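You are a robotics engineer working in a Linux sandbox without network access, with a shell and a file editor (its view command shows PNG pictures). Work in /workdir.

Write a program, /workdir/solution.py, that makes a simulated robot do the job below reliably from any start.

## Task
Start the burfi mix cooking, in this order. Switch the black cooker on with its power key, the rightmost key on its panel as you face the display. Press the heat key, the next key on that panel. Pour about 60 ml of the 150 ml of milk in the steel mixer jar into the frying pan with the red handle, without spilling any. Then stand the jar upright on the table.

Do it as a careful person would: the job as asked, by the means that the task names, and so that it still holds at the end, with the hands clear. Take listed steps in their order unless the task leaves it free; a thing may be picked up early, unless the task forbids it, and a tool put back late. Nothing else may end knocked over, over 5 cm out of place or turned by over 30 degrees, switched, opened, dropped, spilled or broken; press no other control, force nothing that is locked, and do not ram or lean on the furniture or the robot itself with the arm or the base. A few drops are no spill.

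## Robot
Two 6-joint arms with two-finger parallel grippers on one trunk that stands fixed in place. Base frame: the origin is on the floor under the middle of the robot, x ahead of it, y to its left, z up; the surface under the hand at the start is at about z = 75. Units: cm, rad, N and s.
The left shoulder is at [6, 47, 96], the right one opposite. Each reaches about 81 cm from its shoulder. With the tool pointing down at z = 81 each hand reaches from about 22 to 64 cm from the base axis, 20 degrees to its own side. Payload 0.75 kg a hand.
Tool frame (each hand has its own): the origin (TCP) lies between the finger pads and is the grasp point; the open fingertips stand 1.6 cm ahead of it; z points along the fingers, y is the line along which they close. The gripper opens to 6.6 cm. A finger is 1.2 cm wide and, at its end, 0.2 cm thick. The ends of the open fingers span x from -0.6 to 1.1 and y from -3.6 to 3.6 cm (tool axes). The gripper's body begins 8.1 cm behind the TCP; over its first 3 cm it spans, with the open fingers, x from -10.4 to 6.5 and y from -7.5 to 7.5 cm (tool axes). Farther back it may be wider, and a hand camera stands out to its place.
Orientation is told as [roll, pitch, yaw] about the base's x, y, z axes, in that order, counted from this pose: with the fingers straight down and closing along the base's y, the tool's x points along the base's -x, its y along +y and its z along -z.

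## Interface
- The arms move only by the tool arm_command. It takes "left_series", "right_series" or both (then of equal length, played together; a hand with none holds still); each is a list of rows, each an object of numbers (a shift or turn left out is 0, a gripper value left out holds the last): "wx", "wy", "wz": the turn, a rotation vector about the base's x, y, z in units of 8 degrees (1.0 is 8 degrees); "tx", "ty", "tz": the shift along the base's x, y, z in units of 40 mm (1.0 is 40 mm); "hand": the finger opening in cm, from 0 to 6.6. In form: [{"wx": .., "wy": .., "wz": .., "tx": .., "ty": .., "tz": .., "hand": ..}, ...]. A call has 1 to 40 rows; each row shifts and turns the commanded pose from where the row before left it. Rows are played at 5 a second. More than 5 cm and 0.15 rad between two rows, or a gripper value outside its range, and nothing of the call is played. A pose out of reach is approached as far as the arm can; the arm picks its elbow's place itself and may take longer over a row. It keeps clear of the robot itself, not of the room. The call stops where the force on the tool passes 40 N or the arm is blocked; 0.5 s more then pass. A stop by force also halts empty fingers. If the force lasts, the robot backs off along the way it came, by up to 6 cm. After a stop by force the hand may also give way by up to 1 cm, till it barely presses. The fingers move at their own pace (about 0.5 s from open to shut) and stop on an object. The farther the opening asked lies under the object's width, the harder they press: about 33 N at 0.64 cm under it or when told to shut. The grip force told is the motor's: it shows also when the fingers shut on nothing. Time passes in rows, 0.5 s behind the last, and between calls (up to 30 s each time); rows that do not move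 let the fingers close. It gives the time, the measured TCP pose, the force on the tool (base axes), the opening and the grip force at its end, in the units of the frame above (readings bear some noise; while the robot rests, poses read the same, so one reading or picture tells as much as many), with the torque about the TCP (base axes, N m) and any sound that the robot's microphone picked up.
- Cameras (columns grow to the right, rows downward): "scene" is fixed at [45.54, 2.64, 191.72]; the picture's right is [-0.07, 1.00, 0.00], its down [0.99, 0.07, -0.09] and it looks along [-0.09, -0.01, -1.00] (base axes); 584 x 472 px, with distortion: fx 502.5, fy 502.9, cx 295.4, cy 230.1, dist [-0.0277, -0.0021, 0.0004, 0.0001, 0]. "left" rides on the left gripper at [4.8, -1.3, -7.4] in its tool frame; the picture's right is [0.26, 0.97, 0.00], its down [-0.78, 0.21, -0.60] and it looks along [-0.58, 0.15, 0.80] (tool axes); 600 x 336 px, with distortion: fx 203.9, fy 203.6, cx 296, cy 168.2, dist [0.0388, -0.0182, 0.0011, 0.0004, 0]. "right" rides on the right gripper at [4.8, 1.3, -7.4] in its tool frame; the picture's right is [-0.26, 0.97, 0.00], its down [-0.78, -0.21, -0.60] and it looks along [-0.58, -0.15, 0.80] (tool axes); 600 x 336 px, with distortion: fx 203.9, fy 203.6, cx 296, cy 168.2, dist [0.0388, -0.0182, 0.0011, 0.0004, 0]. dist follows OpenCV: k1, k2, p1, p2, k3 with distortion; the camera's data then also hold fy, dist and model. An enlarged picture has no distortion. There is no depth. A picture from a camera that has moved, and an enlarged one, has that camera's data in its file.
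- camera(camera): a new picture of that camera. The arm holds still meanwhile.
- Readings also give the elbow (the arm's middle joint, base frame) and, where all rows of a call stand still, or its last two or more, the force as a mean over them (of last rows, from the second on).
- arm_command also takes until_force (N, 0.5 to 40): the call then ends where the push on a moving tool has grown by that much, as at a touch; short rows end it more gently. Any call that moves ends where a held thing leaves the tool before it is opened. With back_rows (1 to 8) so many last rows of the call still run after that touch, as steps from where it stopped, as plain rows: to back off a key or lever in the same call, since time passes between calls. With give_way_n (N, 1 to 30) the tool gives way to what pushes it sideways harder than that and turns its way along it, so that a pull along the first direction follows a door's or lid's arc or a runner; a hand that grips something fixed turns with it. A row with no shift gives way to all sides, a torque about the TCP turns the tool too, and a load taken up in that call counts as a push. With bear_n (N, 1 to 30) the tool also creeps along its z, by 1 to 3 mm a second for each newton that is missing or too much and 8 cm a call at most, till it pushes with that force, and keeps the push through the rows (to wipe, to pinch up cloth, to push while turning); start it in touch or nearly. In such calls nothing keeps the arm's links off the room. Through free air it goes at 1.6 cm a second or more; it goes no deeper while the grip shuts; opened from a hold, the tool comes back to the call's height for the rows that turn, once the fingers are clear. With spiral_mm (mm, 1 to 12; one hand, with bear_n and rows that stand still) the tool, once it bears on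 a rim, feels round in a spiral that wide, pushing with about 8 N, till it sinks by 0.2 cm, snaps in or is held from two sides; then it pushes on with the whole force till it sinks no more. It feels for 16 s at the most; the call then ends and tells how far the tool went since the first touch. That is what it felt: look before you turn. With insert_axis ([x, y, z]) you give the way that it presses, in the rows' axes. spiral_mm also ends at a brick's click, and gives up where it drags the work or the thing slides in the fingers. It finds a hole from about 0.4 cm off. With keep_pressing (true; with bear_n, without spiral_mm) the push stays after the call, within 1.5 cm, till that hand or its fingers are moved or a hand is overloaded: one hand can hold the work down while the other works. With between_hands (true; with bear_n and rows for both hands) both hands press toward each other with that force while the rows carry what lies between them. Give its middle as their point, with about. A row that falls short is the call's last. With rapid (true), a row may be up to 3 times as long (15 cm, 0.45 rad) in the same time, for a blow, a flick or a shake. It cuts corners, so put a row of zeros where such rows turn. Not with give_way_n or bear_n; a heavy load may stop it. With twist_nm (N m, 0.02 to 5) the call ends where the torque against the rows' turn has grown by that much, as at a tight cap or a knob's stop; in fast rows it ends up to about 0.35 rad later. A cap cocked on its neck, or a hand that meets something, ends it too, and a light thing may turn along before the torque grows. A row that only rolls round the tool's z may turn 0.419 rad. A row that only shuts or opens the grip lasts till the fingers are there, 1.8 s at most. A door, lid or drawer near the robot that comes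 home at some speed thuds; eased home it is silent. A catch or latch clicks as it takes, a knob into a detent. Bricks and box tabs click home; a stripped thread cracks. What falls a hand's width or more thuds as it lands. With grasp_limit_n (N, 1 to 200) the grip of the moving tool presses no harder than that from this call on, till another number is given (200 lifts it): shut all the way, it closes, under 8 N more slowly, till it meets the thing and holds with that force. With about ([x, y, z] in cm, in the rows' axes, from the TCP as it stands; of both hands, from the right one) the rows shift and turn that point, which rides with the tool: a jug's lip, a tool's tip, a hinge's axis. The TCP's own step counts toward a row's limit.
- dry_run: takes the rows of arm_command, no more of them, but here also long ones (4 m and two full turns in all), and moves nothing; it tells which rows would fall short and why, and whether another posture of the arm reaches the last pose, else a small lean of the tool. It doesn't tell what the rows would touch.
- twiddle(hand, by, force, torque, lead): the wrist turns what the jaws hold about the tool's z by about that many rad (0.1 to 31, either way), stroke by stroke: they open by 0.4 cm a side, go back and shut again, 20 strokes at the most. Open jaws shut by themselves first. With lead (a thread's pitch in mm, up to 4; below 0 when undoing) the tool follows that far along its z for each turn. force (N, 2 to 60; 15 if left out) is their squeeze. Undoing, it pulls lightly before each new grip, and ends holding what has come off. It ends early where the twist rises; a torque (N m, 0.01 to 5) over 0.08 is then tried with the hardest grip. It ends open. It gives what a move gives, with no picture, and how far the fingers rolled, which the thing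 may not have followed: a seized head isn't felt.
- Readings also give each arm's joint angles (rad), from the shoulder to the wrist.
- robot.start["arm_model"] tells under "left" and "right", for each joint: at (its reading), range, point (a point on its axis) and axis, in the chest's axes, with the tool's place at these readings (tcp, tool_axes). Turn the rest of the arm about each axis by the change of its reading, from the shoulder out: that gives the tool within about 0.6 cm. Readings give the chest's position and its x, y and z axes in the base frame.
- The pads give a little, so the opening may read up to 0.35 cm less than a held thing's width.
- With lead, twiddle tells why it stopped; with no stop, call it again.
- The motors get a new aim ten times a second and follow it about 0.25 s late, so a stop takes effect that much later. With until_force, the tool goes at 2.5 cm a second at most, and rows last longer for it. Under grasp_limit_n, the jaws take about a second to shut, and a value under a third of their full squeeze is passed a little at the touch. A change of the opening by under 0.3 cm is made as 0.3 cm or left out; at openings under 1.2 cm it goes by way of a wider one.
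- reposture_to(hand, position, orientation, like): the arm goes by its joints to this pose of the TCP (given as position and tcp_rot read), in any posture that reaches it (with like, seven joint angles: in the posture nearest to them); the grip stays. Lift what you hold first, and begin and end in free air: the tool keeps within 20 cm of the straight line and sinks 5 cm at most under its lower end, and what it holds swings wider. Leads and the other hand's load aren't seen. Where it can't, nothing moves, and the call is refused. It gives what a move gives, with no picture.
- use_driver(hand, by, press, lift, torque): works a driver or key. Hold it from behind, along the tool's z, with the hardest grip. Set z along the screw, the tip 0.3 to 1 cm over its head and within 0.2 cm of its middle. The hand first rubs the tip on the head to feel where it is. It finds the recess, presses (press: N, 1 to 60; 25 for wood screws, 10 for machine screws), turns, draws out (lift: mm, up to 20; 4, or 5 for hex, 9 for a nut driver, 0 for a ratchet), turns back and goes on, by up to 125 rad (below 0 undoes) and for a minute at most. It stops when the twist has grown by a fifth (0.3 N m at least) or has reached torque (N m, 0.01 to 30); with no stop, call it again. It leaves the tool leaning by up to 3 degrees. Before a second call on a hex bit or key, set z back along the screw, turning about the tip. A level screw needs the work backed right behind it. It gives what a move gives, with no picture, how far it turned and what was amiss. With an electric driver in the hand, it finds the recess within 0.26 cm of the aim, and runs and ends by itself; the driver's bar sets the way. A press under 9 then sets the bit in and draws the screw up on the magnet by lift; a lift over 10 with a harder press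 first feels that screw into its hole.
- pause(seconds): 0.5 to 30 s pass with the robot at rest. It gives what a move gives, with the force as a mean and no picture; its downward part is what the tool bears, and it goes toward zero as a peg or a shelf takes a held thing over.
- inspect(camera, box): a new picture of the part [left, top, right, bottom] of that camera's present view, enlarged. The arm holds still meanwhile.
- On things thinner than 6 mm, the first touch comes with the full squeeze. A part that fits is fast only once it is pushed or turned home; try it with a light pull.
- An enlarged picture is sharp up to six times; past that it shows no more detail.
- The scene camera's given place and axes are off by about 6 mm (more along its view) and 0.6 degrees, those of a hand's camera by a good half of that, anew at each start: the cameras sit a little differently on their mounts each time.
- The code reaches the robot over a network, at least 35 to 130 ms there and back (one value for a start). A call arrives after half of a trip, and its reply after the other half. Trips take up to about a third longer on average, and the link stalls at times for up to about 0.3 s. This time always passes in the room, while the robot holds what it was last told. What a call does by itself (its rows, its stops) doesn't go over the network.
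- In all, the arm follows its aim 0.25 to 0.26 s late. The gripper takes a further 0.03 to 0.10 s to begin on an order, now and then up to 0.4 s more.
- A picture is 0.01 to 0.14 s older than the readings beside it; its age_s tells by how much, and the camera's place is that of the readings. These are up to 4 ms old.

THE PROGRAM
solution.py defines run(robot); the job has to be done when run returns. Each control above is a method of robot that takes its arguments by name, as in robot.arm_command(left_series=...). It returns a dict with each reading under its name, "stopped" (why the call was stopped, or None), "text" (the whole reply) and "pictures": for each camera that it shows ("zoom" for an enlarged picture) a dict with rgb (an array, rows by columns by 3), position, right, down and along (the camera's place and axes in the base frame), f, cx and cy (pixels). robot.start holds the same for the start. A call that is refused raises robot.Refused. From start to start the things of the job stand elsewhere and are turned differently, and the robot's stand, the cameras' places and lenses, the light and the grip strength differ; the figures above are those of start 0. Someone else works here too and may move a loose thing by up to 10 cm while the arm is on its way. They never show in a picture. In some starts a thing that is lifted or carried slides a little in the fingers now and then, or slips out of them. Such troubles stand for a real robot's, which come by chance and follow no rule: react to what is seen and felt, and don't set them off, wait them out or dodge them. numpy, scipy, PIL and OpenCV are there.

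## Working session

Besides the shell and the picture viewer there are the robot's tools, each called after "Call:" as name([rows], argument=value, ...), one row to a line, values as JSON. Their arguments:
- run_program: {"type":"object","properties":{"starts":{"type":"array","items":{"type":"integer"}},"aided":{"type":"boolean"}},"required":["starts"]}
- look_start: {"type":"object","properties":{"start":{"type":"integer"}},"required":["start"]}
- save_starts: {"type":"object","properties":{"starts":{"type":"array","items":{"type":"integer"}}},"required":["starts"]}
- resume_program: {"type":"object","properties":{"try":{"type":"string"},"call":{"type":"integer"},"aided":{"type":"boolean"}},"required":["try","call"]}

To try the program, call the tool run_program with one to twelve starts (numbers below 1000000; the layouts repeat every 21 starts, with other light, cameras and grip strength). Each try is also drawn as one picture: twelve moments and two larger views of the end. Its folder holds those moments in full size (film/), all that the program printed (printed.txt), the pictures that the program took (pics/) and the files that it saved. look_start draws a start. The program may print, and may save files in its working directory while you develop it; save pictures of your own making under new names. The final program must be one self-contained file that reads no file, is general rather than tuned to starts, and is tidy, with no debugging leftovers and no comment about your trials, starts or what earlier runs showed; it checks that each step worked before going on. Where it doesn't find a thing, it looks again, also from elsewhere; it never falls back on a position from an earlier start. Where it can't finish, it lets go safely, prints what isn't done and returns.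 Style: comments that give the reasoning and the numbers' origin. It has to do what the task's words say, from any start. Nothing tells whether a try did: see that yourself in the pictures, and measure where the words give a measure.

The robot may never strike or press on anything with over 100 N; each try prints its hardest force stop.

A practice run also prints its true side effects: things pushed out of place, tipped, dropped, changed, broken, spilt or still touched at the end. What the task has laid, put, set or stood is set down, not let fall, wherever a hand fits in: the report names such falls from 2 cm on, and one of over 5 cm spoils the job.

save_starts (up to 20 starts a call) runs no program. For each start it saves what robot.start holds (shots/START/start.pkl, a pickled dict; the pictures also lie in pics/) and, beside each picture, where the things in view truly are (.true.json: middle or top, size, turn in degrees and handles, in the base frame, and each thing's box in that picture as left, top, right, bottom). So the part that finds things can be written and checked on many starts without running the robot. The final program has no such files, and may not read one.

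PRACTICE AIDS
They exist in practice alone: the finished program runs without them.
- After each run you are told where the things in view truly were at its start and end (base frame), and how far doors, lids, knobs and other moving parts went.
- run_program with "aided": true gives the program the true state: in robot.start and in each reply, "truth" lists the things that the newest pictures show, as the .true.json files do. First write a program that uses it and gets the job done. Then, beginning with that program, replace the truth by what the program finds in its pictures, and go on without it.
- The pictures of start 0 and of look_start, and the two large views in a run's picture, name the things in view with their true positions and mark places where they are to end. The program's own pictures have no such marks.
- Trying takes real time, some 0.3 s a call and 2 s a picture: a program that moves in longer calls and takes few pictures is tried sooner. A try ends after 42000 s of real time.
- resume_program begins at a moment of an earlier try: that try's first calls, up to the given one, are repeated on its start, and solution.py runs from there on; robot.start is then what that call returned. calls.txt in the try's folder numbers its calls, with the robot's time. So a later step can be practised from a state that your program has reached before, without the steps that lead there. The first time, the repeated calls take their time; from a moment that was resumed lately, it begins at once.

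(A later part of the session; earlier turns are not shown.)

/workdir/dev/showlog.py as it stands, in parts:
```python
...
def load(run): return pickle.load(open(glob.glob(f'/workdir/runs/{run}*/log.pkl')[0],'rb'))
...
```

View /workdir/view/a.png

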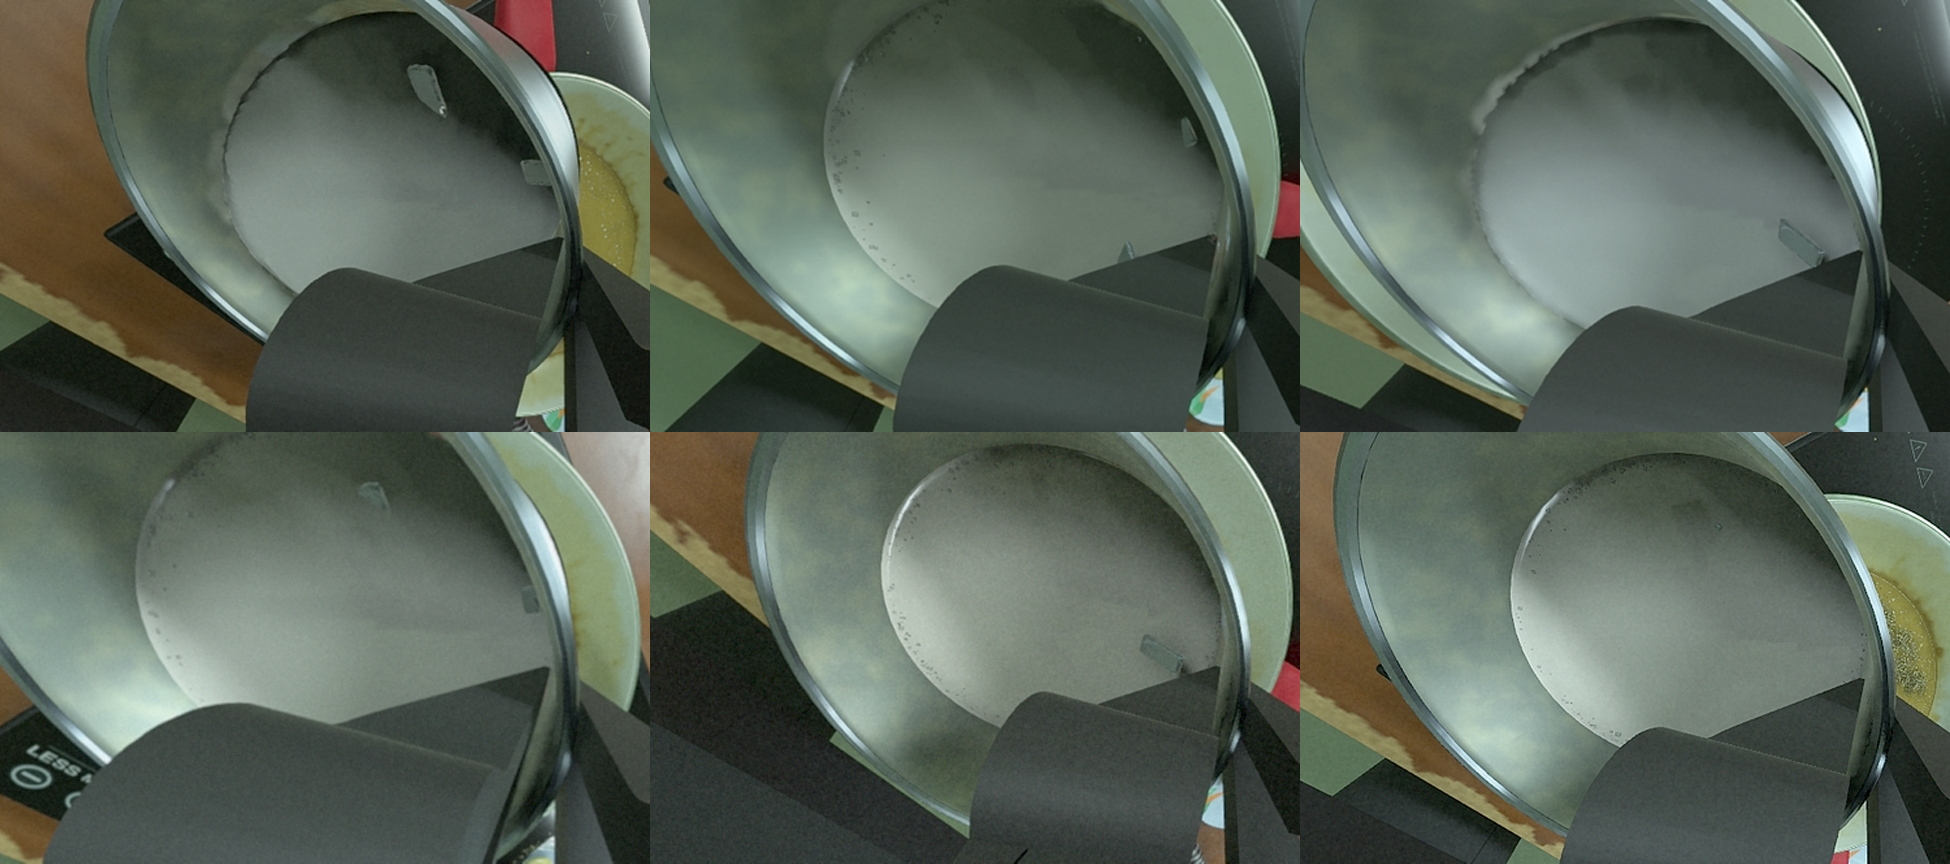

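```bash
cd /workdir; ls; ls dev runs; nproc; free -g
```

```text
__pycache__
dev
pics
runs
shots
solution.py
start0
view
dev:
b.sh
base.py
e1.py
e2.py
e3.py
e4.py
e5.py
kin.py
mont.py
showlog.py
summ.py

runs:
003_start0
004_start0
005_start0
006_start1
007_start1
008_start1
009_start0
009_start10
009_start13
009_start14
009_start17
009_start19
009_start2
009_start9
2
               total        used        free      shared  buff/cache   available
Mem:               3           0           3           0           0           3
Swap:              0           0           0
```

```bash
cd /workdir; cat dev/base.py dev/e5.py dev/kin.py dev/mont.py dev/showlog.py dev/b.sh
```

```text
import numpy as np, cv2, pickle
from scipy.spatial.transform import Rotation as Rot
np.set_printoptions(precision=3, suppress=True, linewidth=160)
R0=np.diag([-1.,1,-1])
def rpy(r,p,y): return Rot.from_euler('xyz',[r,p,y]).as_matrix()@R0
def rv(v): return Rot.from_rotvec(v).as_matrix()
def logr(R): return Rot.from_matrix(R).as_rotvec()
def axes(pic): return np.array([pic['right'],pic['down'],pic['along']],float)
def project(pic,P):
    c=(np.atleast_2d(P)-pic['position'])@axes(pic).T
    x,y=c[:,0]/c[:,2],c[:,1]/c[:,2]
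    if 'dist' in pic:
        k1,k2,p1,p2,k3=pic['dist']; r=x*x+y*y; g=1+k1*r+k2*r*r+k3*r**3
        x,y=x*g+2*p1*x*y+p2*(r+2*x*x), y*g+p1*(r+2*y*y)+2*p2*x*y
    return np.c_[pic['cx']+pic['f']*x,pic['cy']+pic.get('fy',pic['f'])*y]
class Dev:
    def __init__(s,robot):
        s.r=robot; s.last=robot.start; s.log=[]
        s.cmd={h:s.pose(h) for h in('left','right')}
        s.intr={c:{k:v for k,v in p.items() if k!='rgb'} for c,p in robot.start.get('pictures',{}).items()}
        s.truth={t['name']:t for t in robot.start.get('truth',[])}
    def pose(s,h): return np.array(s.last[h+'_position'],float), rpy(*s.last[h+'_tcp_rot'])
    def note(s,r):
        for t in r.get('truth',[]): s.truth[t['name']]=t
        if 'left_position' in r: s.last=r
        return r
    def rows(s,h,p,R,step,turn,n=None):
        p0,Ra=s.cmd[h]; d=np.array(p,float)-p0; w=logr(R@Ra.T)
        n=n or int(max(1,np.ceil(np.linalg.norm(d)/step),np.ceil(np.linalg.norm(w)/turn)))
        t=d/n/4; w=w/n/np.radians(8)
        return [dict(tx=float(t[0]),ty=float(t[1]),tz=float(t[2]),wx=float(w[0]),wy=float(w[1]),wz=float(w[2])) for _ in range(n)]
    def move(s,h,p=None,R=None,hand=None,step=3.,turn=0.12,rest=0,**kw):
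        p=s.cmd[h][0] if p is None else np.array(p,float); R=s.cmd[h][1] if R is None else R
        rows=s.rows(h,p,R,step,turn)+[{'tx':0.} for _ in range(rest)]
        if hand is not None: rows[0]['hand']=hand
        for i in range(0,len(rows),40):
            r=s.note(s.r.arm_command(**{h+'_series':rows[i:i+40]},**kw))
            if r['stopped']: print('STOPPED',r['stopped']); break
            if 'out of reach' in r['text'] or np.linalg.norm(s.pose(h)[0]-p)>3 and i+40>=len(rows):
                print('SHORT',[l for l in r['text'].split('\n') if not l.startswith(('left_','right_','chest'))]); s.save(); raise SystemExit
        s.cmd[h]=(p,R) if not r['stopped'] else s.pose(h)
        return r
    def glide(s,h,p=None,R=None,speed=10.,turn=0.4,pivot=(0,0,0),rest=0,nmin=3,**kw):
        p0,Ra=s.cmd[h]; p=p0 if p is None else np.array(p,float); R=Ra if R is None else R
        a=p0+Ra@pivot; b=p+R@pivot; w=logr(R@Ra.T)
        n=int(min(40-rest,max(nmin,np.ceil(5*1.57*max(np.linalg.norm(b-a)/speed,np.linalg.norm(w)/turn)))))
        rows=[]; pp,RR=p0,Ra
        for i in range(1,n+1):
            t=.5-.5*np.cos(np.pi*i/n); Ri=rv(w*t)@Ra; pi=a+(b-a)*t-Ri@pivot
            x=(pi-pp)/4; y=logr(Ri@RR.T)/np.radians(8); pp,RR=pi,Ri
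            rows.append(dict(zip(('tx','ty','tz','wx','wy','wz'),map(float,np.r_[x,y]))))
        r=s.note(s.r.arm_command(**{h+'_series':rows+[{'tx':0.}]*rest},**kw))
        s.cmd[h]=(p,R) if not r['stopped'] else s.pose(h)
        if r['stopped']: print('STOPPED',r['stopped'])
        if 'out of reach' in r['text'] or np.linalg.norm(s.pose(h)[0]-s.cmd[h][0])>6:
            print('SHORT',s.extra(r)); s.show(h); raise SystemExit
        return r
    def to(s,h,p,R,n=2,**kw):
        for k in range(n):
            pm,Rm=s.pose(h); pc,Rc=s.cmd[h]
            if k and np.linalg.norm(p-pm)<.4 and np.linalg.norm(logr(R@Rm.T))<.015: break
            r=s.glide(h,pc+p-pm,R@Rm.T@Rc,**kw)
        return r
    def show(s,h,tag=''):
        p,R=s.pose(h); pc,Rc=s.cmd[h]
        print(tag,h,'t',s.last['time'],'p',p,'err',p-pc,np.degrees(logr(R@Rc.T)).round(1),'F',s.last[h+'_force'],'w',s.last[h+'_width'],s.last[h+'_grip_force'],'q',s.last[h+'_joint angles'])
    def pic(s,c,tag='',box=None):
        r=s.note(s.r.camera(camera=c) if box is None else s.r.inspect(camera=c,box=[int(b) for b in box]))
        p=r['pictures'][c if box is None else 'zoom']
        if box is None: s.intr[c]={k:v for k,v in p.items() if k!='rgb'}
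        s.log.append(dict(tag=tag,cam=c,pic=p,read={k:v for k,v in s.last.items() if k not in('pictures','text','truth','arm_model')},truth=r.get('truth')))
        return p
    def zoom(s,c,P,half,tag=''):
        v=s.pic(c,'_'); s.log.pop()
        u=project(v,P)[0]; H,W=v['rgb'].shape[:2]
        return s.pic(c,tag,np.clip([u[0]-half,u[1]-half*H/W,u[0]+half,u[1]+half*H/W],0,[W,H,W,H]))
    def extra(s,r): return [l for l in r['text'].split('\n') if not l.startswith(('left_','right_','time','chest','left joints','right joints'))]
    def save(s): pickle.dump(s.log,open('log.pkl','wb'))
def run(robot):
    d=Dev(robot)
    try: go(d)
    except SystemExit: pass
    d.save()
BOX=[0,0,330,230]
def go(d):
    for c,p in d.r.start['pictures'].items():
        d.log.append(dict(tag='start',cam=c,pic=p,read={k:v for k,v in d.last.items() if k not in('pictures','text','truth','arm_model')},truth=d.r.start['truth']))
    d.move('left',[24,58,104],rpy(0,0,0.),step=4); d.move('right',[24,-42,104],rpy(0,0,0.),step=4,rest=2)
    for c in('scene','left','right'): d.pic(c,'park')
    jar=np.array(d.truth['mixer jar']['centre']); key=np.array(d.truth['power key']['handles'][0])
    t=d.truth['frying pan']; y=np.radians(t['yaw'])
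    pan=np.r_[t['centre'][:2],0]+rv([0,0,y])@[-5.75,-1.05,0]
    top=jar+[0,0,5.1]; f=d.intr['scene']['f']/(d.intr['scene']['position'][2]-82)
    d.zoom('scene',key+[0,8,0],16*f,'panel'); d.zoom('scene',pan+[0,0,87],18*f,'pan'); d.zoom('scene',top,10*f,'jar')
    yaw=1.4 if t['handles'][0][0]<37 else 0.1 if t['handles'][0][0]<42 else 0.7
    R=rv([0,0,yaw])@rv([0,-.35,0])@R0; TIP=np.array([.6,0,1.6])
    d.move('right',key+[0,0,14]-R@TIP,R,hand=0)
    for h in (6,3.5,1.5):
        d.move('right',key+[0,0,h]-R@TIP,R,step=2,rest=2); d.pic('right',f'key {h}',[200,40,400,152])
    d.pic('right','key full')
    d.move('right',key+[0,0,16]-R@TIP,R); d.move('right',[24,-42,104],rpy(0,0,0),step=4)
    d.move('left',top+[-5,0,14],rpy(0,0,0),rest=2); d.zoom('left',top,110,'jar 1')
    d.move('left',top+[-2,1,6],rpy(0,0,0),rest=2); d.zoom('left',top,130,'jar 2')
    d.move('left',top+[0,4.9,3],rpy(0,0,0),rest=2); d.pic('left','above',[60,0,360,200])
    d.move('left',top+[0,4.9,-2.3],rpy(0,0,0),step=1,rest=2); d.pic('left','down',BOX)
    d.note(d.r.arm_command(left_series=[{'hand':float(w)} for w in np.arange(6.2,1.1,-.35)]+[{'hand':0.}]+[{'tx':0.}]*5))
    d.pic('left','shut',BOX)
    d.glide('left',d.cmd['left'][0]+[0,0,18],rest=8); d.pic('left','lifted',BOX)
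    b=np.radians(25); u=np.array([-np.sin(b),-np.cos(b),0]); LIP=np.array([0,-4.9,-1.5])+4.9*u
    m=np.radians(165); ax=np.array([-np.sin(m),np.cos(m),0])
    def pose(th,lip):
        Ru=rpy(0,0,0); w=Ru@u; Ru=rv([0,0,m-np.arctan2(w[1],w[0])])@Ru
        R=rv(np.radians(th)*ax)@Ru
        return lip-R@LIP,R
    v=pan[:2]-[6,47]; D=np.linalg.norm(v)
    p,R=pose(28,np.r_[[6,47]+v/D*min(D-4,50),99]); d.glide('left',p,R,rest=12); d.pic('left','28',BOX); d.pic('left','28 full'); d.zoom('scene',pan+[0,0,87],22*f,'over')
import sys; sys.path.insert(0,'/workdir/dev')
from base import *
import json
from scipy.optimize import least_squares
def truth(s):
    T={}
    for c in ['scene','left','right']:
        for t in json.load(open(f'/workdir/shots/{s}/pics/000_{c}.true.json'))['things']: T[t['name']]=t
    return T
def start(s): return pickle.load(open(f'/workdir/shots/{s}/start.pkl','rb'))
AM=start(0)['arm_model']
def fk(h,q):
    m=AM[h]; R=np.eye(3); t=np.zeros(3); pts=[]
    for i in range(7):
        a=np.array(m['axis'][i]); p=np.array(m['point'][i]); pts.append(R@p+t+[0,0,96])
        Ri=rv(a*(q[i]-m['at'][i])); t=R@(p-Ri@p)+t; R=R@Ri
    return R@np.array(m['tcp'])+t+[0,0,96], R@np.array(m['tool_axes']).T, pts
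def ik(h,p,R,q0=None):
    q0=np.array(AM[h]['at'] if q0 is None else q0); I=[0,1,3,4,5,6]
    def f(x):
        q=q0.copy(); q[I]=x; pp,RR,_=fk(h,q); return np.r_[pp-p,20*logr(RR@R.T)]
    r=least_squares(f,q0[I]); q=q0.copy(); q[I]=r.x
    return q,np.linalg.norm(r.fun)
def bowl(t):
    y=np.radians(t['yaw']); c,s=np.cos(y),np.sin(y); o=np.array([-5.75,-1.05])
    return np.array(t['centre'][:2])+[c*o[0]-s*o[1],s*o[0]+c*o[1]]
if __name__=='__main__':
    for s in range(21):
        T=truth(s); b=bowl(T['frying pan']); hk=np.array(T['heat key']['centre'][:2]); hd=np.array(T['frying pan']['handles'][0][:2])
        v=b-[6,47]
        print(s,b.round(1),'rel cooker',(b-T['induction cooker']['centre'][:2]).round(1),'D',np.hypot(*v).round(1),'az',np.degrees(np.arctan2(v[1],v[0])).round(),'to heat',np.linalg.norm(b-hk).round(1),'handle dir',np.degrees(np.arctan2(*(hd-b)[::-1])).round(),'hd-heat',(hd-hk).round(1))
import sys,cv2,numpy as np,os
# usage: mont.py out cols [scale] files...
def mont(out,cols,files,scale=1.0,gamma=1.0):
    ims=[]
    for f in files:
        im=cv2.imread(f) if isinstance(f,str) else f.copy()
        if gamma!=1: im=(255*(im/255.)**gamma).astype(np.uint8)
        if scale!=1: im=cv2.resize(im,None,fx=scale,fy=scale,interpolation=cv2.INTER_AREA if scale<1 else cv2.INTER_CUBIC)
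        if isinstance(f,str): cv2.putText(im,os.path.basename(f)[:-4],(3,14),0,0.45,(0,255,255),1)
        ims.append(im)
    rows=[]
    W=max(i.shape[1] for i in ims)
    for k in range(0,len(ims),cols):
        r=ims[k:k+cols]; H=max(i.shape[0] for i in r)
        row=np.zeros((H,W*cols,3),np.uint8)
        for j,i in enumerate(r): row[:i.shape[0],j*W:j*W+i.shape[1]]=i
        rows.append(row)
    cv2.imwrite(out,np.vstack(rows))
if __name__=='__main__':
    mont(sys.argv[1],int(sys.argv[2]),sys.argv[5:],float(sys.argv[3]),float(sys.argv[4]))
import sys,pickle,cv2,numpy as np,glob
sys.path.insert(0,'/workdir/dev')
from mont import mont
def load(run): return pickle.load(open(glob.glob(f'/workdir/runs/{run}*/log.pkl')[0],'rb'))
if __name__=='__main__':
    L=load(sys.argv[1]); cols=int(sys.argv[2]); sc=float(sys.argv[3]); g=float(sys.argv[4])
    idx=[int(a) for a in sys.argv[5:]] or range(len(L))
    ims=[]
    for i in idx:
        im=L[i]['pic']['rgb'][:,:,::-1].copy(); im=(255*(im/255.)**g).astype(np.uint8)
        if sc!=1: im=cv2.resize(im,None,fx=sc,fy=sc,interpolation=cv2.INTER_AREA if sc<1 else cv2.INTER_CUBIC)
        cv2.putText(im,f"{i} {L[i]['tag']}",(3,14),0,0.45,(0,255,255),1); ims.append(im)
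    mont('/workdir/view/a.png',cols,ims)
#!/bin/bash
cd /workdir; cat "$@" > solution.py; python3 -m py_compile solution.py
```

View /workdir/start0/pics/000_scene.png

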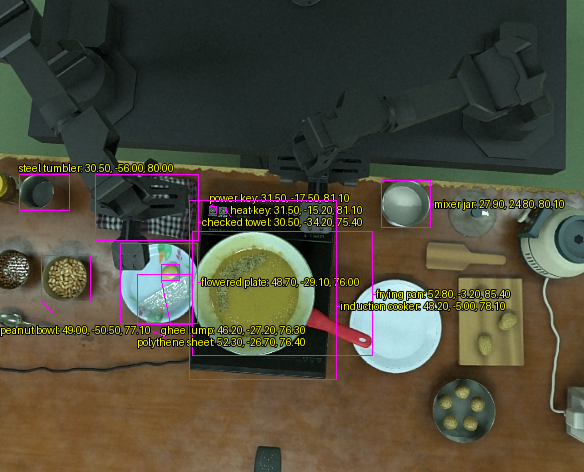

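```bash
cd /workdir; python3 dev/showlog.py 009_start0 4 0.75 0.8; python3 -c "
import sys; sys.path.insert(0,'dev')
from showlog import load
L=load('009_start0')
for i,l in enumerate(L): print(i,l['tag'],l['cam'],l['pic']['rgb'].shape,round(l['pic']['f'],1))
for t in L[3]['truth']: print(t)
"
```

```text
0 start scene (472, 584, 3) 502.5
1 start right (336, 600, 3) 203.9
2 start left (336, 600, 3) 203.9
3 park scene (472, 584, 3) 502.5
4 park left (336, 600, 3) 203.9
5 park right (336, 600, 3) 203.9
6 panel scene (475, 584, 3) 1990.7
7 pan scene (475, 584, 3) 1772.5
8 jar scene (475, 584, 3) 3173.3
9 key 6 right (332, 600, 3) 610.1
10 key 3.5 right (332, 600, 3) 610.1
11 key 1.5 right (332, 600, 3) 610.1
12 key full right (336, 600, 3) 203.9
13 jar 1 left (332, 600, 3) 553.3
14 jar 2 left (332, 600, 3) 466.1
15 above left (332, 600, 3) 337.9
16 down left (332, 600, 3) 278.8
17 shut left (332, 600, 3) 278.8
18 lifted left (332, 600, 3) 278.8
19 28 left (332, 600, 3) 278.8
20 28 full left (336, 600, 3) 203.9
21 over scene (475, 584, 3) 1454.5
{'name': 'power key', 'centre': [31.5, -17.5, 81.1], 'handles': [[31.5, -17.5, 81.2]], 'moves': 'slides', 'axis': [0.0, 0.0, -1.0], 'now': -0.0, 'shut_open': [0.0, 0.0]}
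{'name': 'heat key', 'centre': [31.5, -15.2, 81.1], 'handles': [[31.5, -15.2, 81.2]], 'moves': 'slides', 'axis': [0.0, 0.0, -1.0], 'now': -0.0, 'shut_open': [0.0, 0.0]}
{'name': 'mixer jar', 'centre': [27.9, 24.8, 80.1], 'size': [10.1, 10.1, 10.2], 'yaw': 78.0, 'tilt': 0, 'foot_top_z': [75.0, 85.2]}
{'name': 'frying pan', 'centre': [52.8, -3.2, 85.4], 'size': [36.1, 26.7, 8.3], 'yaw': 41.0, 'tilt': 0, 'foot_top_z': [81.2, 89.5], 'handles': [[55.8, 12.7, 88.2]]}
{'name': 'speed knob', 'centre': [28.4, 52.7, 80.0], 'handles': [[28.3, 52.4, 80.0]], 'moves': 'turns', 'axis': [0.5, 0.87, 0.0], 'pivot': [29.1, 53.8, 80.0], 'now': 0.0, 'shut_open': [0.0, 120.0]}
{'name': 'mixer grinder', 'centre': [33.4, 61.3, 81.6], 'size': [16.6, 17.1, 13.2], 'yaw': -30.0, 'tilt': 0, 'foot_top_z': [75.0, 88.2]}
{'name': 'steel tumbler', 'centre': [30.5, -56.0, 80.0], 'size': [7.6, 7.4, 10.0], 'yaw': 90.0, 'tilt': 0, 'foot_top_z': [75.0, 85.0]}
{'name': 'checked towel', 'centre': [30.5, -34.2, 75.4], 'corners': [[24.4, -45.9, 75.7], [36.9, -45.6, 75.6], [38.4, -23.9, 75.7], [24.5, -22.8, 75.1]], 'top_z': 76.8, 'own_corners': [[36.2, -44.8, 75.1], [35.9, -22.4, 75.1], [24.0, -24.0, 76.3], [24.4, -45.9, 75.7]], 'lies_open': 0.34}
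{'name': 'ghee jar lid', 'centre': [29.5, -66.5, 84.4], 'size': [5.8, 5.7, 1.5], 'yaw': -110.0, 'tilt': 0, 'foot_top_z': [83.6, 85.1]}
{'name': 'mixer jar lid', 'centre': [27.8, 42.5, 76.9], 'size': [11.2, 11.2, 3.8], 'yaw': 90.0, 'tilt': 0, 'foot_top_z': [75.0, 78.8]}
{'name': 'ghee jar', 'centre': [29.5, -66.5, 79.9], 'size': [6.8, 6.8, 9.8], 'yaw': -110.0, 'tilt': 0, 'foot_top_z': [75.0, 84.8]}
{'name': 'peanut bowl', 'centre': [49.0, -50.5, 77.1], 'size': [10.4, 10.4, 4.2], 'yaw': 90.0, 'tilt': 0, 'foot_top_z': [75.0, 79.2]}
{'name': 'ghee lump', 'centre': [46.2, -27.2, 76.3], 'corners': [[44.4, -27.2, 75.9], [46.5, -29.2, 75.9], [47.9, -27.2, 76.6], [45.7, -25.3, 76.6]], 'top_z': 77.2}
{'name': 'wooden paddle', 'centre': [38.2, 41.2, 75.5], 'size': [18.5, 6.2, 1.0], 'yaw': 90.0, 'tilt': 0, 'foot_top_z': [75.0, 76.0]}
{'name': 'burfi portion', 'centre': [46.8, 44.9, 77.1], 'corners': [[45.0, 45.1, 77.0], [47.1, 42.9, 77.0], [48.4, 44.7, 76.8], [46.7, 47.2, 76.6]], 'top_z': 78.2}
{'name': 'flowered plate', 'centre': [48.7, -29.1, 76.0], 'size': [18.3, 18.3, 2.1], 'yaw': 90.0, 'tilt': 0, 'foot_top_z': [75.0, 77.1]}
```

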